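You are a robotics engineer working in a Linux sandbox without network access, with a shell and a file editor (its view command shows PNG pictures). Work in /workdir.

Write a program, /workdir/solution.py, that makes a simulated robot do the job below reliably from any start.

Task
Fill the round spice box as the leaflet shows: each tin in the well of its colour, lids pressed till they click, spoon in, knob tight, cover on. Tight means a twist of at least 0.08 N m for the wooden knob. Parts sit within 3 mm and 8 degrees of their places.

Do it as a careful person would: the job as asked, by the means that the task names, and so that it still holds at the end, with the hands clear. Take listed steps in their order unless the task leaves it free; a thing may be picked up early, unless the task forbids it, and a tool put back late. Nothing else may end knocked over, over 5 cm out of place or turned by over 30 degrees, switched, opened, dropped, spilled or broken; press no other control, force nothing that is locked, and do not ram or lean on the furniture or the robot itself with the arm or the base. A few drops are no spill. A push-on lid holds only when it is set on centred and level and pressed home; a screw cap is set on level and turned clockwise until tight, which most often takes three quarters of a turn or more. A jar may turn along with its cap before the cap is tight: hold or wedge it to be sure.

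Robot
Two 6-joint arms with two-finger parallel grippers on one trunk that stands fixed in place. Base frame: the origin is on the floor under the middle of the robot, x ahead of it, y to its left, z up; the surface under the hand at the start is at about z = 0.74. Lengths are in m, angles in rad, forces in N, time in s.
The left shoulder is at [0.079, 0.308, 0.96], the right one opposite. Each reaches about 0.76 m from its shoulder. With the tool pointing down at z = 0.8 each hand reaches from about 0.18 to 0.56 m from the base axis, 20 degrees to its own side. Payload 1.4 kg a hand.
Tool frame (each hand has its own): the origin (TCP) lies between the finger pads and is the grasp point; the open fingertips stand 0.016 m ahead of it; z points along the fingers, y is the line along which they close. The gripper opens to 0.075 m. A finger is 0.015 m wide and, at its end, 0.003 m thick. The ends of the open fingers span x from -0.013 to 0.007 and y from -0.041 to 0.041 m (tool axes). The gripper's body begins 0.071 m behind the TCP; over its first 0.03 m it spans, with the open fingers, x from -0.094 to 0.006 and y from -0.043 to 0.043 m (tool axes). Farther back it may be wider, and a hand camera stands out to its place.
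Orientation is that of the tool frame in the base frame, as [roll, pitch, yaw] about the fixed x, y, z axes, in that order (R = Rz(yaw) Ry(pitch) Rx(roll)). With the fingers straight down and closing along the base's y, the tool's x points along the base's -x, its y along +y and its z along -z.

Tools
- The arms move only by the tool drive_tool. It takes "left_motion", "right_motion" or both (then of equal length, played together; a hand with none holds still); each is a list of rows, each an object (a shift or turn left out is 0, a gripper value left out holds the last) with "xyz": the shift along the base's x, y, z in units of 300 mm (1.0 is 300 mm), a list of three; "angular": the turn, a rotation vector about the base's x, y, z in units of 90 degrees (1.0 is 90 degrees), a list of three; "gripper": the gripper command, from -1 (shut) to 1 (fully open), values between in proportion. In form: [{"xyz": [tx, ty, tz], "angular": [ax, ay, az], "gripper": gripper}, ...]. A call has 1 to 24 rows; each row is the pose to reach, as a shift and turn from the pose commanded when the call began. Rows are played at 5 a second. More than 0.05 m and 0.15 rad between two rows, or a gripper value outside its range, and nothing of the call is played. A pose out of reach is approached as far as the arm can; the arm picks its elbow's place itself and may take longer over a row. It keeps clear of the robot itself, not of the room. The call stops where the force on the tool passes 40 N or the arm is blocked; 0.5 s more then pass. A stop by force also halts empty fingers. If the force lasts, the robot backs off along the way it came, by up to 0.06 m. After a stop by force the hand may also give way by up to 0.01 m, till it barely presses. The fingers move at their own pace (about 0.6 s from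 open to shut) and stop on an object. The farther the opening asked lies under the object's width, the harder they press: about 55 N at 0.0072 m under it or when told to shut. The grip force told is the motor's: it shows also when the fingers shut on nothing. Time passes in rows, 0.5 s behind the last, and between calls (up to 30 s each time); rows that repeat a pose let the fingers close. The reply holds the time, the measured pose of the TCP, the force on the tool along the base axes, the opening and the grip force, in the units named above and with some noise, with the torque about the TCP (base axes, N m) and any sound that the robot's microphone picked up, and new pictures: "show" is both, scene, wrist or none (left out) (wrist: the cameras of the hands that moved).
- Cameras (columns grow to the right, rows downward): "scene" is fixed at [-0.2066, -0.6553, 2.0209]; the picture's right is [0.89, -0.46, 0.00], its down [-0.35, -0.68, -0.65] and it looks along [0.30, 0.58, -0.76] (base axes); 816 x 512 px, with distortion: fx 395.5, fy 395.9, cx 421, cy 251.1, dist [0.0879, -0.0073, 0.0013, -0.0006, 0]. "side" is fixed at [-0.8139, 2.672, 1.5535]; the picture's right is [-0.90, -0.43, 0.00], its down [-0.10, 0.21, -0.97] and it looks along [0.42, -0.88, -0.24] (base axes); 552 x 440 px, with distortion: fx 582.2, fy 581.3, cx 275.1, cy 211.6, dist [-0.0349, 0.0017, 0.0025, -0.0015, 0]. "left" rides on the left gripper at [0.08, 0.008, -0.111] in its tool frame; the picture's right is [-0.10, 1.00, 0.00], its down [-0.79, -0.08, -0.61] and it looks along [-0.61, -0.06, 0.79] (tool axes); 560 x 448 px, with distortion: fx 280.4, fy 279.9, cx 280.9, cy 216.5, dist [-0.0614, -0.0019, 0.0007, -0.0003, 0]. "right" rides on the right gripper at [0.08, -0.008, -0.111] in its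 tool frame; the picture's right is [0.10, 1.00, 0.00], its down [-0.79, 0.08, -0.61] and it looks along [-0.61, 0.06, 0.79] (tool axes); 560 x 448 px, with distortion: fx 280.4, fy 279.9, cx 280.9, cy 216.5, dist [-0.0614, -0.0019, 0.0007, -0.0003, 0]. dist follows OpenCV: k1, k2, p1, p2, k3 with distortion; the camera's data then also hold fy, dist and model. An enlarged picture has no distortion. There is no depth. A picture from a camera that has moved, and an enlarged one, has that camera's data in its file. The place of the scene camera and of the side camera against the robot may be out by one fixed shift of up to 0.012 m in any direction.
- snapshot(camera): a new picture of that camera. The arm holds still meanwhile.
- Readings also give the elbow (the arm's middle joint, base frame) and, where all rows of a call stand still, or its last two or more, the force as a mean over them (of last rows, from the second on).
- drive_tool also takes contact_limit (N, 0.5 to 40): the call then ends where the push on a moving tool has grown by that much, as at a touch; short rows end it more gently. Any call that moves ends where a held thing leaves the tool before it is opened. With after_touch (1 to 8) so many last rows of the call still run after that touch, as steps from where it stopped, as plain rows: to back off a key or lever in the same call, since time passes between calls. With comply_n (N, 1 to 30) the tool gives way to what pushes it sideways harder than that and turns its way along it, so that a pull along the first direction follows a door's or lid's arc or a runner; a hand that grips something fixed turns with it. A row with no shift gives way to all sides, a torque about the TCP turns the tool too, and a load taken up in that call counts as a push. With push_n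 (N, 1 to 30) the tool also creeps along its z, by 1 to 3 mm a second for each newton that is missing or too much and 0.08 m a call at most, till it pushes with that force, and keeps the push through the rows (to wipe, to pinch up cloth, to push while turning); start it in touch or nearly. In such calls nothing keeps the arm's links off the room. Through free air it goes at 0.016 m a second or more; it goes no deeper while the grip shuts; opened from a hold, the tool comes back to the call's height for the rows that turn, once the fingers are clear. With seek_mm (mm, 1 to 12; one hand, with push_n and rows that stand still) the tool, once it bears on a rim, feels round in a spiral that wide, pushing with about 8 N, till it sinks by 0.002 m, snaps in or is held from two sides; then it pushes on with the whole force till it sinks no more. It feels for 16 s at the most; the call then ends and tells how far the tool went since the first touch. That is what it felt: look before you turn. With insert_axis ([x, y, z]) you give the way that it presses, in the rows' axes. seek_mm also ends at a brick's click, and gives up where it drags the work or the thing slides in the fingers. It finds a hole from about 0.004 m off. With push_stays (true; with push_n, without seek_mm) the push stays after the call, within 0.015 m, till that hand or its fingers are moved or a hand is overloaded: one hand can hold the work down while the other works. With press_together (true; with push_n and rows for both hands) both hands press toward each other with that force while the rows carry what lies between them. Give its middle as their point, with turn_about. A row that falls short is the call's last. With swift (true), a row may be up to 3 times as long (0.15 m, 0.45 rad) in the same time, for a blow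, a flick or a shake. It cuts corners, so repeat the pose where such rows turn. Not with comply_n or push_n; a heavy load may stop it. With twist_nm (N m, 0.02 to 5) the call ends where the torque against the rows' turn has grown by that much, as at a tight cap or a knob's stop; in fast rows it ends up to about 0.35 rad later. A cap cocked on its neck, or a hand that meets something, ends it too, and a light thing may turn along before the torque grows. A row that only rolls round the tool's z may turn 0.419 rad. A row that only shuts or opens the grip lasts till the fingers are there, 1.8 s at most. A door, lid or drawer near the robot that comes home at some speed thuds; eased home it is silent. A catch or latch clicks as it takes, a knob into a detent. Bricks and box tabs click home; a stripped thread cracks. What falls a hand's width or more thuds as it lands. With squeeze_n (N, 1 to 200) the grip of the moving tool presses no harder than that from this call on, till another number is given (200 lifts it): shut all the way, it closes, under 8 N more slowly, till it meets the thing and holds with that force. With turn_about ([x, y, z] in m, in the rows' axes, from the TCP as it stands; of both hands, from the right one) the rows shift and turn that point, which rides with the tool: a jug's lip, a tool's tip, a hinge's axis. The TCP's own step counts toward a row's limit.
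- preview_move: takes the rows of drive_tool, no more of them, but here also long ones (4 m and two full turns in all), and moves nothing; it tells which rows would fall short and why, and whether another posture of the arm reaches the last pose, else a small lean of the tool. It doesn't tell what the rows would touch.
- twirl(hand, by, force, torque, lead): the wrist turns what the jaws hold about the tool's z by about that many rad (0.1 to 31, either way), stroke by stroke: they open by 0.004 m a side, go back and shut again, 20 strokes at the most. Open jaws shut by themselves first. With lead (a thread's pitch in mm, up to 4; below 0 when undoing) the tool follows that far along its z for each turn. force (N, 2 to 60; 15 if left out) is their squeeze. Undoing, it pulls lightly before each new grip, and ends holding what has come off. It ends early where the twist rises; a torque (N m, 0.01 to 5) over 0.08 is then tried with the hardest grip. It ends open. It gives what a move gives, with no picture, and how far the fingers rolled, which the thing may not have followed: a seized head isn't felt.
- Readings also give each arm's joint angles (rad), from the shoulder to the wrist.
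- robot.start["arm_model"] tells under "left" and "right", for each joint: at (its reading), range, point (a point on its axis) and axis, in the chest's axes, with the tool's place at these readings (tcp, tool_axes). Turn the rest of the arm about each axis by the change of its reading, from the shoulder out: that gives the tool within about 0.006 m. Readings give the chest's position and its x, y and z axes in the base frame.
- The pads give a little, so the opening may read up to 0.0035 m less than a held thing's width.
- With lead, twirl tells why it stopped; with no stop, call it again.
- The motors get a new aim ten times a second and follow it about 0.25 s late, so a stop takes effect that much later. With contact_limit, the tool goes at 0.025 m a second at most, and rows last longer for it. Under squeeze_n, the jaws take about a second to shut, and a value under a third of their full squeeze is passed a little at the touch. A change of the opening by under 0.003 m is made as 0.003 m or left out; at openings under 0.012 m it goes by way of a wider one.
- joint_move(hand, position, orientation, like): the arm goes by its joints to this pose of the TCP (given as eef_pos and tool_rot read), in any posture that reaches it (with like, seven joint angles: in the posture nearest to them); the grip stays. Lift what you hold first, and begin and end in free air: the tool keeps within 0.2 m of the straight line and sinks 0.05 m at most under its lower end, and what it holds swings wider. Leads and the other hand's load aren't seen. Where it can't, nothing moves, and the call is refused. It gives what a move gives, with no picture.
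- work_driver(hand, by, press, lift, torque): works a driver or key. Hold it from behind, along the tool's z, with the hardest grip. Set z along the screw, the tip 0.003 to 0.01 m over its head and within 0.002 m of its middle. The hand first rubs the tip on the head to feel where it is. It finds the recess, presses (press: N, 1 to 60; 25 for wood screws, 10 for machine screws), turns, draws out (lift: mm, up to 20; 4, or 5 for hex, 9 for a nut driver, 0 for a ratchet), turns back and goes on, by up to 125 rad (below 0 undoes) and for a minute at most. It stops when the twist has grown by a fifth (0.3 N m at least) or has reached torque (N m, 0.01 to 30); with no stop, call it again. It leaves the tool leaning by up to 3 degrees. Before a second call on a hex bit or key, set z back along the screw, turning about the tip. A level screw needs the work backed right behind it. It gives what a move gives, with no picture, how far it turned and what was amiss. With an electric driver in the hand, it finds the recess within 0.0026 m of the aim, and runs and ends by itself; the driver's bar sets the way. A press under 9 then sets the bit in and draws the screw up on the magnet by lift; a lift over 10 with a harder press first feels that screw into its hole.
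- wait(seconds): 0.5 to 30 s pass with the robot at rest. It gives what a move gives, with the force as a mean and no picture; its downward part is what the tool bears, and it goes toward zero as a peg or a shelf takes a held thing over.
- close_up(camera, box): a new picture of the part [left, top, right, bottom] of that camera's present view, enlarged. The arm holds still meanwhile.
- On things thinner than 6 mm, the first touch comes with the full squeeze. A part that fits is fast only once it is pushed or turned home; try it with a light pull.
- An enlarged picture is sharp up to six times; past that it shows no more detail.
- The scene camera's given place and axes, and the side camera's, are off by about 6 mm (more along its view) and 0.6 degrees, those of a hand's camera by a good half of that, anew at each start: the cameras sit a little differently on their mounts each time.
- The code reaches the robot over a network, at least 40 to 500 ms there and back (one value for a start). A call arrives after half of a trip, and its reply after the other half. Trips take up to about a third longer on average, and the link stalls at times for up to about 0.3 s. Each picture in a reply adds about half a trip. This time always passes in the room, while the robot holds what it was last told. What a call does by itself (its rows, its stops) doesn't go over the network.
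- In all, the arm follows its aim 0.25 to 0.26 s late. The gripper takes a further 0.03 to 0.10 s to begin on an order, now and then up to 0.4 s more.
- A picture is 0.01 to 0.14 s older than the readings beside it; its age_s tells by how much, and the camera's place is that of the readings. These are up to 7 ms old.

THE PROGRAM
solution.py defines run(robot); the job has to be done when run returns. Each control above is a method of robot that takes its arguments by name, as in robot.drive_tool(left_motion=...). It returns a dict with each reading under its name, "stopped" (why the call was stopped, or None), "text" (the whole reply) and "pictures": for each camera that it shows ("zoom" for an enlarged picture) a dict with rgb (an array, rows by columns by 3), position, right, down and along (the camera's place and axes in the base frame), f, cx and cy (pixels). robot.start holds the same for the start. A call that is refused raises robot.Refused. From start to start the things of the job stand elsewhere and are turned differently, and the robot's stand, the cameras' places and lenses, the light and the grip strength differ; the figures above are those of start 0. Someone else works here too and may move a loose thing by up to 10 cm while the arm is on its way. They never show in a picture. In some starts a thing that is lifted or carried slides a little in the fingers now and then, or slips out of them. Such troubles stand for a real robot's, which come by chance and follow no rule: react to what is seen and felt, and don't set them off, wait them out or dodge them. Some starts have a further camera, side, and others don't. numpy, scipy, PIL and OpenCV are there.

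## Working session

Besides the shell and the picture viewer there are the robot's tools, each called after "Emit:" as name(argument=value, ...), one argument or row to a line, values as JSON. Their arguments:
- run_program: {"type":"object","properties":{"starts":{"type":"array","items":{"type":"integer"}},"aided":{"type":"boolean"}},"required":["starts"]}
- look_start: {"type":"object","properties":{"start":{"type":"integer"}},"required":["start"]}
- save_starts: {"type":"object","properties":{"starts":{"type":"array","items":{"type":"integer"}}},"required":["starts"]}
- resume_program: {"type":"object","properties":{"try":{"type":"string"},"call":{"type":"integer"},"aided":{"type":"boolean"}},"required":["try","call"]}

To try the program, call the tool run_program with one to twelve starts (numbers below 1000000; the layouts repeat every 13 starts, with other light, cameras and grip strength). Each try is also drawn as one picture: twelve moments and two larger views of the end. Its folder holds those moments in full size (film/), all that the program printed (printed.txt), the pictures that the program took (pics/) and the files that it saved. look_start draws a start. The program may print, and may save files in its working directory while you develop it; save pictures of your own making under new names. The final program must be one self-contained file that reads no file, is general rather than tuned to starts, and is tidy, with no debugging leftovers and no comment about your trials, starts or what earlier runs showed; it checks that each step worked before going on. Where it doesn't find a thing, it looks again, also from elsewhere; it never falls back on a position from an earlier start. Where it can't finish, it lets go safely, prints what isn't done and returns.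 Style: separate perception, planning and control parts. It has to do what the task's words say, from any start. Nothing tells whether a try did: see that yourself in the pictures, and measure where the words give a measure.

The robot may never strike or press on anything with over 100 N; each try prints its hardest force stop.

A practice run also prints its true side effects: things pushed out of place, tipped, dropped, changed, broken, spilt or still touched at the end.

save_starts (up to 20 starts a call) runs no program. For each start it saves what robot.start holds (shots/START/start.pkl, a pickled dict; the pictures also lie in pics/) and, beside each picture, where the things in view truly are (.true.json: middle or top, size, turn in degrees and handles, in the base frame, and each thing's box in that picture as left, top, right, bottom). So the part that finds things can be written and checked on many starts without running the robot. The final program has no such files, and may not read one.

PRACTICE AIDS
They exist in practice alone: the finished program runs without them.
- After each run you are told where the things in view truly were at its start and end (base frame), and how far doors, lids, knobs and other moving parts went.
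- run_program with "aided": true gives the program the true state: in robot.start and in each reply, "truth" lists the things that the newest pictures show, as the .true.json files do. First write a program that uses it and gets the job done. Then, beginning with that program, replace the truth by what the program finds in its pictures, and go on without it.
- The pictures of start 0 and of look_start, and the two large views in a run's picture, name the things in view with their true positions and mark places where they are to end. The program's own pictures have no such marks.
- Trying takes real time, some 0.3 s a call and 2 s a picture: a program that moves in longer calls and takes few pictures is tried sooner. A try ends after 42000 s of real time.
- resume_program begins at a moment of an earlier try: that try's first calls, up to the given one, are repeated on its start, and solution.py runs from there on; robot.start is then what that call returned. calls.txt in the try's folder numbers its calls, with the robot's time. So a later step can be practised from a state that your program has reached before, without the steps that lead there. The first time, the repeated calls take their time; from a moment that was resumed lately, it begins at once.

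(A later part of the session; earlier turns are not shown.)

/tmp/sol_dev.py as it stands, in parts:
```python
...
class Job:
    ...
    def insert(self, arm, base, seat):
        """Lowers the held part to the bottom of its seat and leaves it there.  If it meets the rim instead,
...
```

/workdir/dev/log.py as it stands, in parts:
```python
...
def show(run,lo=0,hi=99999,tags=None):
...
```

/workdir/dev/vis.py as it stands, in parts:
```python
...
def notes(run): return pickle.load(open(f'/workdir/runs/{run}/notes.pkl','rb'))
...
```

Emit:
run_program(
  starts=[2,3,6,12],
)

```text
start 2: the program ran to its end; ended at 2693 s after 1112 calls; force stops 0; side effects: spice turmeric on the floor; picture: runs/040_start2/film.png
truly, at the start (base frame, m): round spice box middle [0.531, -0.094, 0.755], turned -113.0 degrees; turmeric tin middle [0.558, 0.317, 0.765], turned -90.0 degrees; chili tin middle [0.473, 0.249, 0.765], turned 98.0 degrees; salt tin middle [0.601, 0.397, 0.761], turned -24.0 degrees; mint tin middle [0.558, 0.153, 0.765], turned -90.0 degrees; cumin tin middle [0.434, 0.463, 0.761], turned 145.0 degrees; mustard tin middle [0.558, 0.235, 0.765], turned -90.0 degrees; coriander tin middle [0.638, 0.177, 0.765], turned 22.0 degrees; spice spoon middle [0.539, -0.48, 0.777], turned -90.0 degrees; glazed box cover middle [0.579, -0.345, 0.779], turned -90.0 degrees; clear lid middle [0.387, 0.335, 0.755], turned -67.0 degrees; clear lid middle [0.352, -0.124, 0.751], turned -84.0 degrees; clear lid middle [0.351, -0.015, 0.751], turned 26.0 degrees; clear lid middle [0.331, 0.199, 0.753], turned -167.0 degrees; clear lid middle [0.482, 0.158, 0.755], turned 109.0 degrees; clear lid middle [0.364, -0.337, 0.759], turned 130.0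 degrees
truly, at the end (base frame, m): round spice box middle [0.531, -0.094, 0.755], turned -113.0 degrees; turmeric tin middle [-0.297, 0.731, 0.025], turned 170.0 degrees; chili tin middle [0.473, 0.249, 0.765], turned 97.0 degrees; salt tin middle [0.566, -0.141, 0.767], turned -180.0 degrees; mint tin middle [0.588, -0.087, 0.767], turned -93.0 degrees; cumin tin middle [0.434, 0.463, 0.761], turned 145.0 degrees; mustard tin middle [0.558, 0.235, 0.765], turned -90.0 degrees; coriander tin middle [0.638, 0.177, 0.765], turned 22.0 degrees; spice spoon middle [0.539, -0.48, 0.777], turned -90.0 degrees; glazed box cover middle [0.579, -0.345, 0.779], turned -90.0 degrees; clear lid middle [0.387, 0.335, 0.755], turned -67.0 degrees; clear lid middle [0.352, -0.124, 0.751], turned -84.0 degrees; clear lid middle [0.351, -0.015, 0.751], turned 26.0 degrees; clear lid middle [0.331, 0.199, 0.753], turned -167.0 degrees; clear lid middle [0.482, 0.158, 0.755], turned 108.0 degrees; clear lid middle [0.364, -0.337, 0.759], turned 130.0 degrees
setup the fingers did not close on the turmeric
turmeric [0.34 0.45 0.76] 90 113
Trouble: no turmeric is to be seen.
Trouble: no turmeric is to be seen.
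Trouble: no turmeric is to be seen.
Trouble: no turmeric is to be seen.
False 905
mint [0.41 0.19 0.77] 180 929
Trouble: no room for the right hand with the mint.
True 1010
salt [0.41 0.17 0.77] 180 1038
Trouble: no room for the right hand with the salt.
True 1108
calls 1112 real s 4406 cpu 1964

start 3: the program ran to its end; ended at 462 s after 215 calls; force stops 0; side effects: none; picture: runs/040_start3/film.png
truly, at the start (base frame, m): round spice box middle [0.448, -0.088, 0.755], turned -97.0 degrees; turmeric tin middle [0.458, 0.267, 0.765], turned -90.0 degrees; chili tin middle [0.649, 0.243, 0.761], turned 134.0 degrees; salt tin middle [0.522, 0.27, 0.765], turned -177.0 degrees; mint tin middle [0.382, 0.377, 0.761], turned 137.0 degrees; cumin tin middle [0.536, 0.185, 0.765], turned -90.0 degrees; mustard tin middle [0.458, 0.185, 0.765], turned -90.0 degrees; coriander tin middle [0.554, 0.109, 0.765], turned 9.0 degrees; spice spoon middle [0.443, -0.528, 0.777], turned -89.0 degrees; glazed box cover middle [0.481, -0.393, 0.779], turned -89.0 degrees; clear lid middle [0.382, 0.226, 0.755], turned -86.0 degrees; clear lid middle [0.229, 0.284, 0.751], turned -87.0 degrees; clear lid middle [0.511, 0.408, 0.751], turned -138.0 degrees; clear lid middle [0.258, -0.086, 0.751], turned -25.0 degrees; clear lid middle [0.257, 0.015, 0.751], turned -176.0 degrees; clear lid middle [0.259, -0.323, 0.759], turned -33.0 degrees
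truly, at the end (base frame, m): round spice box middle [0.448, -0.088, 0.755], turned -97.0 degrees; turmeric tin middle [0.448, -0.089, 0.767], turned -166.0 degrees; chili tin middle [0.649, 0.243, 0.761], turned 134.0 degrees; salt tin middle [0.522, 0.27, 0.765], turned -177.0 degrees; mint tin middle [0.284, 0.384, 0.765], turned 90.0 degrees; cumin tin middle [0.536, 0.185, 0.765], turned -90.0 degrees; mustard tin middle [0.458, 0.185, 0.765], turned -90.0 degrees; coriander tin middle [0.554, 0.109, 0.765], turned 9.0 degrees; glazed box cover middle [0.481, -0.393, 0.779], turned -89.0 degrees; clear lid middle [0.382, 0.226, 0.755], turned -86.0 degrees; clear lid middle [0.511, 0.408, 0.751], turned -138.0 degrees; clear lid middle [0.258, -0.086, 0.751], turned -25.0 degrees; clear lid middle [0.259, -0.323, 0.759], turned -33.0 degrees; wooden knob middle [0.34, -0.612, 0.755], turned 122.0 degrees; bamboo tray middle [0.419, 0.185, 0.745], turned -90.0 degrees; bamboo board middle [0.422, -0.423, 0.754], turned -89.0 degrees
setup no room for the left hand with the turmeric
turmeric [0.29 0.28 0.77] 90 111
True 203
Traceback (most recent call last):
  File "solution.py", line 2335, in run
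    try: _run(_Rec(robot))
         ~~~~^^^^^^^^^^^^^
  File "solution.py", line 2298, in experiment
    try: tumble(tin,85*DEG); tumble(tin,172*DEG)
                             ~~~~~~^^^^^^^^^^^^^
  File "solution.py", line 2293, in tumble
    m,g,spot=max(opts,key=lambda o:o[0]); arm=job.crew.arms[g.hand]
             ~~~^^^^^^^^^^^^^^^^^^^^^^^^
ValueError: max() iterable argument is empty

calls 215 real s 749 cpu 208

start 6: the program ran to its end; ended at 308 s after 158 calls; force stops 0; side effects: spice turmeric is still touched; picture: runs/040_start6/film.png
truly, at the start (base frame, m): round spice box middle [0.449, -0.032, 0.755], turned -87.0 degrees; turmeric tin middle [0.458, 0.317, 0.765], turned -90.0 degrees; chili tin middle [0.224, 0.165, 0.761], turned -82.0 degrees; salt tin middle [0.555, 0.271, 0.765], turned -140.0 degrees; mint tin middle [0.252, -0.099, 0.761], turned -31.0 degrees; cumin tin middle [0.558, 0.475, 0.761], turned -137.0 degrees; mustard tin middle [0.458, 0.235, 0.765], turned -90.0 degrees; coriander tin middle [0.536, 0.153, 0.765], turned -90.0 degrees; spice spoon middle [0.424, -0.494, 0.777], turned -87.0 degrees; glazed box cover middle [0.456, -0.357, 0.779], turned -87.0 degrees; clear lid middle [0.38, 0.235, 0.755], turned -90.0 degrees; clear lid middle [0.345, 0.156, 0.755], turned -169.0 degrees; clear lid middle [0.411, 0.388, 0.753], turned 110.0 degrees; clear lid middle [0.302, 0.235, 0.755], turned -90.0 degrees; clear lid middle [0.294, 0.048, 0.751], turned 45.0 degrees; clear lid middle [0.289, -0.412, 0.759], turned 0.0 degrees
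truly, at the end (base frame, m): round spice box middle [0.449, -0.032, 0.755], turned -87.0 degrees; turmeric tin middle [0.189, 0.449, 0.975], turned 6.0 degrees; chili tin middle [0.224, 0.165, 0.761], turned -82.0 degrees; salt tin middle [0.555, 0.271, 0.765], turned -140.0 degrees; mint tin middle [0.584, -0.203, 0.765], turned -88.0 degrees; cumin tin middle [0.558, 0.475, 0.761], turned -137.0 degrees; mustard tin middle [0.458, 0.235, 0.765], turned -90.0 degrees; coriander tin middle [0.536, 0.153, 0.765], turned -90.0 degrees; glazed box cover middle [0.456, -0.357, 0.779], turned -87.0 degrees; clear lid middle [0.38, 0.235, 0.755], turned -90.0 degrees; clear lid middle [0.345, 0.156, 0.755], turned -169.0 degrees; clear lid middle [0.411, 0.388, 0.753], turned 110.0 degrees; clear lid middle [0.302, 0.235, 0.755], turned -90.0 degrees; clear lid middle [0.294, 0.048, 0.751], turned 45.0 degrees; clear lid middle [0.289, -0.412, 0.759], turned 0.0 degrees; clear lid middle [0.345, -0.19, 0.751], turned 145.0 degrees
turmeric [0.29 0.42 0.76] 180 110
Trouble: no room for the left hand with the turmeric.
Trouble: the left arm stopped: out of reach.
Trouble while recovering: the left arm stopped: out of reach.
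Trouble: no room for the left hand with the turmeric.
Trouble while recovering: the left arm stopped: out of reach.
Trouble: no room for the left hand with the turmeric.
Trouble while recovering: the left arm stopped: out of reach.
False 144
Traceback (most recent call last):
  File "solution.py", line 2335, in run
    try: _run(_Rec(robot))
         ~~~~^^^^^^^^^^^^^
  File "solution.py", line 2298, in experiment
    try: tumble(tin,85*DEG); tumble(tin,172*DEG)
                             ~~~~~~^^^^^^^^^^^^^
  File "solution.py", line 2293, in tumble
    m,g,spot=max(opts,key=lambda o:o[0]); arm=job.crew.arms[g.hand]
             ~~~^^^^^^^^^^^^^^^^^^^^^^^^
ValueError: max() iterable argument is empty

calls 158 real s 489 cpu 117

start 12: the program ran to its end; ended at 1035 s after 431 calls; force stops 0; side effects: none; picture: runs/040_start12/film.png
truly, at the start (base frame, m): round spice box middle [0.415, -0.099, 0.755], turned -84.0 degrees; turmeric tin middle [0.408, 0.317, 0.765], turned -90.0 degrees; chili tin middle [0.33, 0.317, 0.765], turned -90.0 degrees; salt tin middle [0.486, 0.24, 0.765], turned -74.0 degrees; mint tin middle [0.62, 0.424, 0.761], turned -161.0 degrees; cumin tin middle [0.425, 0.438, 0.761], turned 14.0 degrees; mustard tin middle [0.408, 0.235, 0.765], turned -90.0 degrees; coriander tin middle [0.368, 0.158, 0.765], turned 61.0 degrees; spice spoon middle [0.388, -0.461, 0.777], turned -90.0 degrees; glazed box cover middle [0.427, -0.326, 0.779], turned -90.0 degrees; clear lid middle [0.324, 0.478, 0.751], turned -134.0 degrees; clear lid middle [0.309, 0.047, 0.751], turned 0.0 degrees; clear lid middle [0.239, 0.223, 0.755], turned 80.0 degrees; clear lid middle [0.221, 0.031, 0.751], turned -61.0 degrees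; clear lid middle [0.323, 0.234, 0.755], turned -171.0 degrees; clear lid middle [0.331, -0.504, 0.756], turned 112.0 degrees
truly, at the end (base frame, m): round spice box middle [0.415, -0.099, 0.755], turned -84.0 degrees; turmeric tin middle [0.414, -0.1, 0.767], turned 109.0 degrees; chili tin middle [0.33, 0.317, 0.765], turned -90.0 degrees; salt tin middle [0.467, -0.123, 0.767], turned 34.0 degrees; mint tin middle [0.461, -0.066, 0.767], turned 45.0 degrees; cumin tin middle [0.425, 0.438, 0.761], turned 14.0 degrees; mustard tin middle [0.408, 0.235, 0.765], turned -90.0 degrees; coriander tin middle [0.368, 0.158, 0.765], turned 61.0 degrees; spice spoon middle [0.388, -0.461, 0.777], turned -90.0 degrees; glazed box cover middle [0.427, -0.326, 0.779], turned -90.0 degrees; clear lid middle [0.309, 0.047, 0.751], turned 0.0 degrees; clear lid middle [0.239, 0.223, 0.755], turned 80.0 degrees; clear lid middle [0.221, 0.031, 0.751], turned -61.0 degrees; clear lid middle [0.323, 0.234, 0.755], turned -171.0 degrees; clear lid middle [0.331, -0.504, 0.756], turned 112.0 degrees; clear lid middle [0.318, -0.601, 0.751], turned 51.0 degrees
turmeric [0.25 0.43 0.76] 180 101
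Trouble: no room for the left hand with the turmeric.
True 253
setup the mint is not where it was
mint [0.27 0.16 0.77] 90 277
True 328
salt [0.27 0.16 0.77] 180 355
Trouble: no room for the right hand with the salt.
Trouble: the salt is not where it was.
True 427
calls 431 real s 1577 cpu 424
```

```bash
cd /workdir; python dev/log.py 040_start6 108 146 plan,inspect,gripped,trouble; python - <<'E'
import sys; sys.path.insert(0,'/workdir/dev')
from log import *
for n in notes('040_start6'):
    if n[1]=='stopped': print(n[0],[l for l in n[4].split('\n') if l.startswith(('left_eef','left_tool','left_joint','left hand','left_contact'))])
print(); show('040_start2',85,116,['plan','inspect','gripped','trouble'])
print(); show('040_start12',100,255,['plan','inspect','gripped','trouble','seated'])
E
```

```text
119 plan turmeric [296.2 419.6 742.3] left 15 None
122 inspect turmeric m 0.90 n 118 d [ 1.5  2.1 39.9] lean [-178.2   13.2]
122 trouble no room for the left hand with the turmeric
125 plan turmeric [297.6 421.7 782.2] left 151 [418.4 176.5 774. ]
127 inspect turmeric m 0.94 n 130 d [-1.5 -1.2  0.5] lean [169.  -22.5]
133 gripped left w 49.9 pinch at [ -6.7  -1.5 -27.1] q [30. 62. 81. 75.  4.  3.]
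135 trouble the left arm stopped: out of reach
138 trouble the left arm stopped: out of reach
138 trouble no room for the left hand with the turmeric
141 trouble the left arm stopped: out of reach
141 trouble no room for the left hand with the turmeric
144 trouble the left arm stopped: out of reach
135 ['left_eef_pos: [0.285, 0.4125, 0.8328]', 'left_tool_rot: [-2.981, -0.749, -2.625]', 'left_contact_force: [3.9, 3.8, -4.3]', 'left_joint angles: [-0.55, 0.946, 0.0, 1.438, 1.508, 1.435, -0.024]', 'left hand out of reach, approached as far as the arm can: row 1 (row 1: joint 4 at its end (1 is at the shoulder); short by 0.012 m and 0.0 rad)']
138 ['left_eef_pos: [0.2848, 0.4122, 0.8332]', 'left_tool_rot: [-2.985, -0.752, -2.627]', 'left_contact_force: [2.9, 1.4, -3.4]', 'left_joint angles: [-0.548, 0.948, 0.0, 1.438, 1.511, 1.435, -0.024]', 'left hand out of reach, approached as far as the arm can: row 2 (row 2: joint 4 at its end (1 is at the shoulder); short by 0.006 m and 0.0 rad)']
141 ['left_eef_pos: [0.2849, 0.4116, 0.8332]', 'left_tool_rot: [-2.984, -0.752, -2.629]', 'left_contact_force: [3.9, 3.3, -3.3]', 'left_joint angles: [-0.546, 0.948, 0.0, 1.438, 1.511, 1.435, -0.024]', 'left hand out of reach, approached as far as the arm can: row 2 (row 2: joint 4 at its end (1 is at the shoulder); short by 0.006 m and 0.0 rad)']
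144 ['left_eef_pos: [0.2849, 0.4116, 0.8332]', 'left_tool_rot: [-2.984, -0.752, -2.629]', 'left_contact_force: [4.4, 2.7, -4.1]', 'left_joint angles: [-0.546, 0.948, 0.0, 1.438, 1.511, 1.435, -0.024]', 'left hand out of reach, approached as far as the arm can: row 2 (row 2: joint 4 at its end (1 is at the shoulder); short by 0.006 m and 0.0 rad)']

89 inspect turmeric m 0.95 n 203 d [5.  3.  4.9] lean [0.6 0.3]
96 inspect turmeric m 0.91 n 210 d [-1.2 -0.7 -0.2] lean [-0.3 -0.4]
98 gripped left w 48.9 pinch at [ 0.2  0.5 32.8] q [ 17.  68.  53.  68.  55. 102.]
107 inspect turmeric m 0.95 n 127 d [-26.   22.7  -1.1] lean [-77.5  45.1]
109 gripped left w 0.0 pinch at [17.2 29.8  0.1] q [ 10.  27. 143. -20. -48. -27.]

201 plan turmeric [251.5 432.9 741.3] left 22 None
204 inspect turmeric m 0.88 n 115 d [ 0.7 -2.3 38.3] lean [ -88.9 -154.6]
204 trouble no room for the left hand with the turmeric
207 plan turmeric [252.2 430.5 779.6] left 152 [268.3 -16.3 773.8]
209 inspect turmeric m 0.99 n 86 d [-2.  -2.3  0.5] lean [   1.7 -177. ]
215 gripped left w 48.9 pinch at [  0.2  -4.  -32.1] q [ 36.  52. 100.  60.   2.  -5.]
222 plan turmeric [273.2 -25.1 769.1] right -35 [271.4 -55.2 747.3]
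228 inspect turmeric m 0.80 n 168 d [ 1.1 11.3 -3.9] lean [91.4 -1.8]
230 gripped right w 49.1 pinch at [ -1.7 -35.4  -2. ] q [ 29.  27. 146. -24. -50. -40.]
236 plan turmeric [267.7 -56.6 744.2] right 8 None
238 inspect turmeric m 0.93 n 185 d [ 4.1  0.4 -3.7] lean [0.4 0.5]
240 gripped right w 48.9 pinch at [-0.1 -0.5 32.3] q [ 49.  28. 118.  27.  -2.  -4.]
253 seated turmeric m 0.92 n 157 d [-0.6 -0.6  0.1] lean [0.3 0.4]
```

```bash
cd /workdir && wc -l src/*.py && cat src/45_crew.py
```

```text
   104 src/00_head.py
   259 src/10_shapes.py
   305 src/20_fit.py
   308 src/22_find.py
   436 src/30_plan.py
   247 src/40_arm.py
   198 src/45_crew.py
   417 src/50_job.py
  2274 total

class Crew:
    """Both arms, of which one works at a time, and what they have seen."""

    def __init__(self, robot):
        self.arms = {hand: Arm(robot, hand) for hand in ARM_BASE}
        self.scene = Scene()
        self.parked = set()
        self.visits = Counter()     # to each lookout

    def travel(self, arm, goal, speed=0.25):
        """Takes an arm to a pose by a clear way, once the other is out of the way."""
        for other in self.arms.values():
            if other is not arm:
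                self.park(other)
        self.parked.discard(arm)
        self.go(arm, goal, speed)

    def go(self, arm, goal, speed):
        load = None if arm.load is None else arm.in_hand.place(arm.load.shape.skin)
        arm.follow(route(arm.hand, arm.pose, goal, self.scene.obstacles(arm.load), arm.width, load),
                   speed)

    def back_off(self, arm):
        """Lifts a hand clear of what it is at, drawing it in if the arm is too short to go straight up."""
        inward = level(heading(ARM_BASE[arm.hand] - arm.pose.p))
        ways = [arm.pose.moved(35 * MM * UP + drawn * inward) for drawn in (0, 0.01, 0.02)]
        if arm.pose.p[2] < COUNTER + 0.15:
            arm.move(next((pose for pose in ways if joint_room(arm.hand, pose) > -5 * DEG), ways[-1]))

    def holder(self, thing):
        return next((arm for arm in self.arms.values() if arm.load is thing), None)

    def park(self, arm):
        if arm not in self.parked:
            self.go(arm, stance(arm.hand, 45 * DEG, 0.22), 0.25)
            self.parked.add(arm)
            arm.aim = None      # a stop of the other arm would change it

    def tour(self, arms, doubts, count):
        """Yields an arm and its view from one lookout after another, each chosen to settle most doubts."""
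        def worth(arm, pose):
            way = np.linalg.norm(pose.p - arm.pose.p) + 0.5 * (arm in self.parked)
            return doubts @ arm.lookouts[pose] / (1 + way + self.visits[pose])

        for _ in range(count if arms else 0):
            obstacles = self.scene.obstacles()
            arm, pose = max(((arm, pose) for arm in arms for pose in arm.lookouts),
                            key=lambda item: worth(*item) * (obstacles.room(item[1], OPEN) > 25 * MM))
            self.visits[pose] += 1
            arm.open(OPEN)
            self.travel(arm, pose)
            doubts *= 1 - arm.lookouts[pose]
            yield arm, arm.look()

    def calibrate(self):
        """Finds the box, and from it the true joint angles of both arms.  Returns the wells' spices."""
        scene, sightings, views = self.scene, [], []

        def learn(arm, view, fit):
            if fit.match < 0.5 or fit.count < 150:
                return False
            yaw = scene.box.pose.yaw if sightings else 0.0
            pose = max(sixths(fit.pose), key=lambda pose: np.cos(pose.yaw - yaw))
            pose = fit_shape(view, BOX, pose, leeway(2 * MM, DEG)).pose
            sightings.append((arm.hand, arm.motors, arm.finger_mount @ view.pose.inverse() @ pose))
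            views.append((arm.view_of(view.picture), pose))
            errors, pose = solve_offsets(sightings, pose)
            for hand, (offsets, camera_turn) in errors.items():
                self.arms[hand].offsets = offsets
                self.arms[hand].mount = camera_turn @ self.arms[hand].finger_mount
            scene.things, scene.leaflet = [Thing(BOX, pose)], Pose(pose.p + (0.14, 0, 0))
            note("calibrate", view, fit, sightings[-1], errors, pose)  #D
            return True

        scene.floor = COUNTER + 0.08
        for arm in self.arms.values():
            if not any(learn(arm, view, spot_box(view))
                       for _, view in self.tour([arm], nearness((0.4, 0.0)) + 0.02, 10)):
                raise Trouble("the box is not to be seen")
            poses = list(viewpoints(arm.hand, scene.box.pose.p, (0.27, 0.33, 0.4), scene.obstacles(),
                                    asides=(0, -0.3, 0.3)))
            seen = 0
            for pose in spread_out(arm.hand, poses, 6):
                self.travel(arm, pose)
                view = arm.look_at(scene.box.pose.place(BOX.skin), 15 * MM)
                seen += learn(arm, view, fit_shape(view, BOX, scene.box.pose, leeway(9 * MM, 1.5 * DEG)))
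            if seen < 4:
                raise Trouble("the views of the box do not agree")
        sixth = true_sixth(views)
        scene.floor, scene.box.pose = COUNTER, sixths(scene.box.pose)[sixth]
        return name_colours(well_colours([(view, sixths(pose)[sixth]) for view, pose in views]))

    def discover(self, arm, view, shapes=tuple(PARTS), area=SEARCHED):
        """Looks closer at whatever in the view seems to be a part that isn't known yet."""
        scene, tried = self.scene, {False: [], True: []}
        for shape, fallen in product(shapes, tried):
            if fallen and not scene.may_lie(shape):
                continue
            for score, pose in scan(view, shape, rests(shape, fallen), 2 if shape is COVER else 1, area):
                guess = Thing(shape, pose)
                if (score < (0.33 if shape is COVER else 0.38 if scene.may_lie(shape) else 0.42)
                        or not scene.admits(guess) or scene.explains(guess)
                        or any(apart(guess.middle, point) < 0.012 for point in tried[fallen])
                        or not view.shows(guess.middle + [shape.height / 2 * UP], scene.without())[0]):
                    continue
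                tried[fallen].append(guess.middle)
                close = arm.look_at(pose.place(shape.skin), 15 * MM)
                found = identify(close, guess, scene.without(), scene.may_lie(TIN))
                note("discover", close, shape, score, pose, found)  #D
                if found is not None and not scene.explains(found):
                    scene.enter(found)
                if fallen and not scene.may_lie(shape):
                    break

    def search(self, done):
        """Looks the counter over until done() holds.  Tells whether it does."""
        scene, free = self.scene, [arm for arm in self.arms.values() if arm.load is None]
        for arm, view in () if done() else self.tour(free, scene.doubts, 24):
            note("look", view, arm.hand)  #D
            if len(scene.views) < 14:
                scene.views.append(arm.view_of(view.picture))
            self.discover(arm, view)
            if done():
                break
        return done()

    def survey(self):
        scene = self.scene
        self.search(lambda: len(scene.views) >= 10)
        scene.leaflet = spot_leaflet(scene.views, scene.box.pose)
        scene.things[1:] = filter(scene.admits, scene.things[1:])
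        self.search(lambda: all(len(scene.of(shape)) >= count for shape, count in PARTS.items()))
        note("scene", scene.things, scene.leaflet)  #D

    def views_of(self, arm, thing):
        """Yields close views of a thing: from where the arm is, then from elsewhere."""
        points = thing.pose.place(thing.shape.skin)
        yield arm.look_at(points, 40 * MM)
        poses = list(viewpoints(arm.hand, thing.middle, (0.25, 0.29), self.scene.obstacles()))
        for pose in spread_out(arm.hand, poses, 3):
            self.travel(arm, pose)
            yield arm.look_at(points, 40 * MM)

    def inspect(self, arm, thing):
        """Measures a thing from close by, first by what it stands in, and sees what is round it."""
        scene, place, base = self.scene, thing.pose.p, thing.seat or thing
        view = arm.look_at(base.pose.place(base.shape.skin), 45 * MM)
        fit = fit_loose(view, base.shape, base.pose, scene.without(base),
                        askew=base.shape is TIN and base.tries > 1)
        note("inspect", view, base, fit)  #D
        if fit.match < (0.48 if base.shape is COVER else SURE):     # glare may hide much of the cover
            scene.lose(base)
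            self.discover(arm, arm.look(), area=place[:2] + [[-0.16], [0.16]])
            raise Trouble(f"the {base} is not where it was")
        scene.move(base, fit.pose)
        if thing is not base:
            fit = fit_shape(view, thing.shape, Pose(thing.pose.p, turn(thing.pose.yaw * UP)),
                            leeway(0.8 * MM, np.array([0.4, 0.4, 8]) * DEG), scene.without(thing))
            note("inspect", view, thing, fit)  #D
            thing.pose = fit.pose
        for other in scene.without(thing):
            if other.shape in (TIN, LID) and other.seat is None and apart(other.pose.p, place) < 0.07:
                beside = fit_loose(view, other.shape, other.pose, scene.without(other))
                if beside.match > SURE and beside.count > 60:
                    other.pose = beside.pose
        self.discover(arm, view, (TIN, KNOB, LID), place[:2] + [[-0.08], [0.08]])

    def measure(self, view, base, shift):
        """Measures the box or the cover, with what is fitted to it.  The farther it seems to have moved,
        the better the fit has to be."""
        scene, skin, fit = self.scene, base.shape.skin, Fit(base.pose)
        for spread in leeway(shift, shift / 0.25), leeway(0.7 * MM, 0.3 * DEG):
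            fit = fit_assembly(view, base, scene.fitted(base), fit.pose, spread, scene.apart_from(base))
        note("base", view, base, fit, scene.apart_from(base), scene.fitted(base))  #D
        moved = np.linalg.norm(fit.pose.place(skin) - base.pose.place(skin), axis=1).max()
        if fit.match < 0.34 + 15 * moved or not lies_flat(fit.pose):
            scene.lose(base)
            raise Trouble(f"the {base} is not where it was")
        scene.move(base, fit.pose)

    def relocate(self, base):
        """Finds the box or the cover again, from well above where it was."""
        scene, place = self.scene, np.r_[base.pose.p[:2], COUNTER]
        for arm in sorted(self.arms.values(), key=lambda arm: arm in self.parked):
            poses = list(viewpoints(arm.hand, place, (0.36, 0.42), scene.obstacles(arm.load),
                                    asides=(0,) if arm.load is None else (-0.3, 0.3)))
            for pose in spread_out(arm.hand, poses, 3):
                self.back_off(arm)
                self.travel(arm, pose)
                if arm.load is not None:
                    scene.move(arm.load, arm.pose @ arm.in_hand)
                view = arm.look()
                fit = spot_moved(view, base, scene.fitted(base), scene.without())
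                note("base", view, base, fit, scene.without(), scene.fitted(base))  #D
                if fit.match > 0.5:
                    return scene.move(base, fit.pose)
        raise Trouble(f"the {base} is not to be seen")
```

```bash
cd /workdir && cat src/40_arm.py
```

```text
# ======================================================================================
# Control
# ======================================================================================

STIFFNESS = np.array([80.0, 80.0, 80.0, 10.0, 10.0, 10.0])      # N m per rad
FRICTION = np.array([0.33, 1.22, 0.88, 0.82, 0.7, 0.68]) * DEG  # how far a joint trails its aim
DROOP = np.array([0.0, 0.1, 0.27, 0.0, 0.0, 0.0]) * DEG
JOG_START = np.array([0.66, 2.1, 1.32, 1.0, 1.05, 1.0]) * DEG   # the least jerk that moves a joint
JOG_GAIN = np.array([0.3, 0.64, 0.55, 0.45, 0.47, 0.5])         # its step for a further jerk
JOG_DOUBT = np.array([0.1, 0.1, 0.22, 0.1, 0.12, 0.12]) * DEG
STILL = np.array([0.03, 0.03, 0.03, 0.06, 0.08, 0.2]) * DEG     # steps too small to be made


def read_pose(readings, hand):
    return Pose(readings[f"{hand}_eef_pos"],
                Rotation.from_euler("xyz", readings[f"{hand}_tool_rot"]).as_matrix())


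def camera_pose(picture):
    axes = np.array([picture["right"], picture["down"], picture["along"]]).T
    return Pose(picture["position"], Rotation.from_matrix(axes).as_matrix())


class Arm:
    """One arm with its camera.  Poses are true ones: readings with the joints' offsets.

    The joints are soft and stick, so each is aimed past its goal by what its friction takes."""

    def __init__(self, robot, hand):
        self.robot, self.hand = robot, hand
        self.readings = robot.start
        self.optics = robot.start["pictures"][hand]
        self.mount = self.finger_mount = self.find_mount()
        self.load, self.in_hand = None, Pose()
        self.motors = inverse(hand, read_pose(robot.start, hand))
        self.offsets, self.ways = np.zeros((2, 6))
        self.learned = np.zeros((2, 6))
        self.jerks = np.array([JOG_START, JOG_START])
        self.aim = None
        self.heard = ""

    @property
    def joints(self):
        return self.motors + self.offsets

    @property
    def pose(self):
        return forward(self.hand, self.joints)

    @property
    def weight(self):
        return 0.0 if self.load is None else HOLDS[self.load.shape].weight

    @property
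    def width(self):
        return self.readings[f"{self.hand}_gripper_width"]

    @property
    def twist(self):
        """The torque that is felt against a clockwise turn, with the joints' friction."""
        return self.readings[f"{self.hand}_moment"][2]

    @property
    def is_empty(self):
        return self.width < 1.5 * MM

    # ---- pictures

    def view_of(self, picture):
        return View(picture, self.pose @ self.mount, self.pose, self.width)

    def find_mount(self):
        """The camera's pose on the gripper, corrected by where it sees the open fingers."""
        mount = read_pose(self.readings, self.hand).inverse() @ camera_pose(self.optics)
        fit = fit_fingers(View(self.optics, mount), self.width)
        return fit.pose.inverse() @ mount if fit.match > 0.6 else mount

    @cached_property
    def lookouts(self):
        """Poses high above the counter, each with how surely it shows the places."""
        poses = [stance(self.hand, course * DEG, radius)
                 for course in range(-50, 51, 10) for radius in (0.19, 0.26, 0.34, 0.42)]
        return {pose: clarity(View(self.optics, pose @ self.mount, pose)) for pose in poses}

    def look(self):
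        return self.view_of(self.robot.snapshot(camera=self.hand)["pictures"][self.hand])

    def look_at(self, points, margin=8 * MM):
        """An enlarged picture of the part of the view that holds these points."""
        whole = self.view_of(self.optics)
        pixels = np.clip(whole.pixels(points), 0, whole.size)
        border = margin * whole.scale(np.mean(points, 0))
        share = np.max((np.ptp(pixels, axis=0) + 2 * border) / whole.size)
        if share > 0.9:
            return self.look()
        size = max(share, 1 / 6) * whole.size
        corner = np.clip((pixels.min(0) + pixels.max(0) - size) / 2, 0, whole.size - size)
        reply = self.robot.close_up(camera=self.hand, box=[int(v) for v in (*corner, *(corner + size))])
        return self.view_of(reply["pictures"]["zoom"])

    # ---- calls

    def absorb(self, reply):
        self.readings, self.motors = reply, inverse(self.hand, read_pose(reply, self.hand))
        self.heard += str(reply.get("heard", ""))

    def take_over(self):
        """Makes the present pose the commanded one, when the command is no longer known."""
        self.aim, self.ways = self.motors.copy(), np.zeros(6)
        pose = forward(self.hand, self.aim)
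        self.absorb(self.robot.joint_move(
            hand=self.hand, position=pose.p.tolist(),
            orientation=Rotation.from_matrix(pose.R).as_euler("xyz").tolist(),
            like=list(self.readings[f"{self.hand}_joint angles"])))

    def send(self, aims, **options):
        """Plays joint aims, one a row."""
        for first in range(0, len(aims), 24):
            origin = forward(self.hand, self.aim)
            poses = [forward(self.hand, aim) for aim in aims[first:first + 24]]
            rows = [{"xyz": ((pose.p - origin.p) / 0.3).tolist(),
                     "angular": (turn_of(pose.R @ origin.R.T) / (np.pi / 2)).tolist()}
                    for pose in poses]
            reply = self.robot.drive_tool(**{f"{self.hand}_motion": rows}, **options)
            self.aim = aims[first:first + 24][-1].copy()
            self.absorb(reply)
            if reply["stopped"] or "out of reach" in reply["text"]:
                note("stopped", self.hand, reply["stopped"], reply["text"])  #D
                self.aim = None
                raise Trouble(f"the {self.hand} arm stopped: {reply['stopped'] or 'out of reach'}")

    def paced(self, aims, speed):
        """Rows that go through joint aims, gently from and to rest, at no more than the speed."""
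        poses = [forward(self.hand, aim) for aim in aims]
        rows = np.cumsum([0] + [max(np.linalg.norm(b.p - a.p) / min(speed / 5, 0.045),
                                    np.linalg.norm(turn_of(b.R @ a.R.T)) / min(speed, 0.135), 1e-6)
                                for a, b in zip(poses, poses[1:])])
        pace = np.ones(math.ceil(rows[-1]) + (2 if rows[-1] > 1.5 else 0))
        pace[[0, -1]] = 0.4
        marks = np.cumsum(pace) / pace.sum() * rows[-1]
        return list(np.array([np.interp(marks, rows, joint) for joint in np.transpose(aims)]).T)

    def grip(self, width, squeeze=200):
        if self.aim is None:
            self.take_over()
        rows = [{"gripper": float(np.clip(2 * width / OPEN - 1, -1, 1))}] * 2
        self.absorb(self.robot.drive_tool(**{f"{self.hand}_motion": rows}, squeeze_n=squeeze))

    def open(self, width):
        if abs(width - self.width) > 3 * MM:
            self.grip(width)

    # ---- moves

    def give(self, motors, force, point=None):
        """How far a force at a point of the tool bends the joints."""
        point = forward(self.hand, motors).p if point is None else point
        return force @ jacobian(self.hand, motors, point)[:3] / STIFFNESS

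    def lead(self, motors, ways):
        """How far the aims have to lie from the joints to move them those ways."""
        reach = apart(forward(self.hand, motors).p, ARM_BASE[self.hand])
        friction = FRICTION + np.eye(6)[1] * 2.5 * DEG * (reach - 0.4)
        return (ways * friction - DROOP + self.give(motors, self.weight * UP)
                + np.where(ways > 0, self.learned[1], self.learned[0]))

    def follow(self, legs, speed, free=True, force=0.0, **options):
        """Moves along legs of poses, bearing down with a force.  In free air, it learns the friction
        from where it ends."""
        if self.aim is None:
            self.take_over()
        motors, ways, aim, run, rows = self.motors, self.ways, self.aim, np.zeros(6), []
        for leg in legs:
            aims = [aim]
            for joints in steadied([inverse(self.hand, pose) for pose in leg[1:]]):
                step = joints - self.offsets - motors
                step *= np.abs(step) > STILL
                run = np.where(step * ways < 0, 0, run) + np.abs(step)
                motors, ways = motors + step, np.where(step, np.sign(step), ways)
                aim = np.where(step, motors + self.lead(motors, ways), aim)
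                aims.append(aim + self.give(motors, -force * UP))
            rows += self.paced(aims, speed) + aims[-1:]
        self.send(rows, **options)
        self.ways = ways
        note("follow", self.hand, (self.joints - inverse(self.hand, legs[-1][-1])) / DEG, ways, run / DEG, (self.pose.p - legs[-1][-1].p) / MM)  #D
        if free:
            self.learn(run > 0.6 * DEG)

    def learn(self, slid):
        surprise = self.aim - self.motors - self.lead(self.motors, self.ways)
        for joint in np.flatnonzero(slid & (np.abs(surprise) < 1.2 * DEG)):
            self.learned[int(self.ways[joint] > 0), joint] += 0.25 * surprise[joint]

    def move(self, goal, speed=0.06, free=True):
        self.follow([line(self.pose, goal)], speed, free)

    def correct(self, goal, point, tolerance, dipping=False):
        """One small correction toward a goal, for a point of the tool.  Tells whether none was needed.

        tolerance: in place, in lean and in yaw.  If dipping, a dip is to do the rest of the way."""
        pose, weights = self.pose, 1 / np.array(tolerance)[[0, 0, 0, 1, 1, 2]]
        error = np.r_[goal.place(point) - pose.place(point), turn_of(goal.R @ pose.R.T)]
        effect = jacobian(self.hand, self.joints, pose.place(point))
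        if dipping:
            swing = effect[:, 1] / effect[2, 1]
            error, effect = error - swing * error[2], effect - np.outer(swing, effect[2])
        note("correct", self.hand, error / np.repeat([MM, DEG], 3))  #D
        free = np.minimum(self.motors - JOINT_LOW, JOINT_HIGH - self.motors) > JOINT_RESERVE / 2
        step = best_steps(weights[:, None] * effect, weights * error, np.where(free, JOG_DOUBT, np.inf))
        if np.linalg.norm(weights * error) < 1 or not step.any():
            return True
        self.jog(step * min(1, 1.5 * DEG / np.abs(step[:5]).max(initial=1e-6)))
        return False

    def settle(self, goal, point, tolerance, rounds=4):
        for _ in range(rounds):
            if self.correct(goal, point, tolerance):
                break

    def jog(self, step):
        """Small steps of the joints.  A steady pull would make them jump, so each gets a jerk."""
        ways = np.sign(step)
        side = (ways > 0).astype(int), np.arange(6)
        before, rest = self.motors, self.aim - self.ways * FRICTION
        jerk = ways * self.jerks[side] + step / JOG_GAIN
        self.send([rest, rest + jerk, rest + step, rest + step], swift=True)
        short = ways * (before + step - self.motors)
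        note("jog", self.hand, step / DEG, (self.motors - before) / DEG, jerk / DEG)  #D
        self.jerks[side] += np.clip(0.4 * short / JOG_GAIN, -0.4 * DEG, 0.3 * DEG)
        self.ways = np.zeros(6)

    def resting_aim(self):
        return self.motors - DROOP + self.give(self.motors, self.weight * UP)

    def bear(self, force=0.0, point=PINCH):
        """Takes the strain out of the joints, and bears down on a point of the tool with a force."""
        if self.aim is None:
            self.take_over()
        aim = self.resting_aim() + self.give(self.motors, -force * UP, self.pose.place(point))
        self.send(self.paced([self.aim, aim], 0.08) + [aim] * (2 if force else 1))
        self.ways = np.zeros(6)

    def dip(self, drop):
        """Lowers the tool by the shoulder alone, which is a surer way than by several joints."""
        step = drop / -jacobian(self.hand, self.joints, self.pose.p)[2, 1]
        self.follow([[self.pose, forward(self.hand, self.joints + step * np.eye(6)[1])]], 0.03, False)
```

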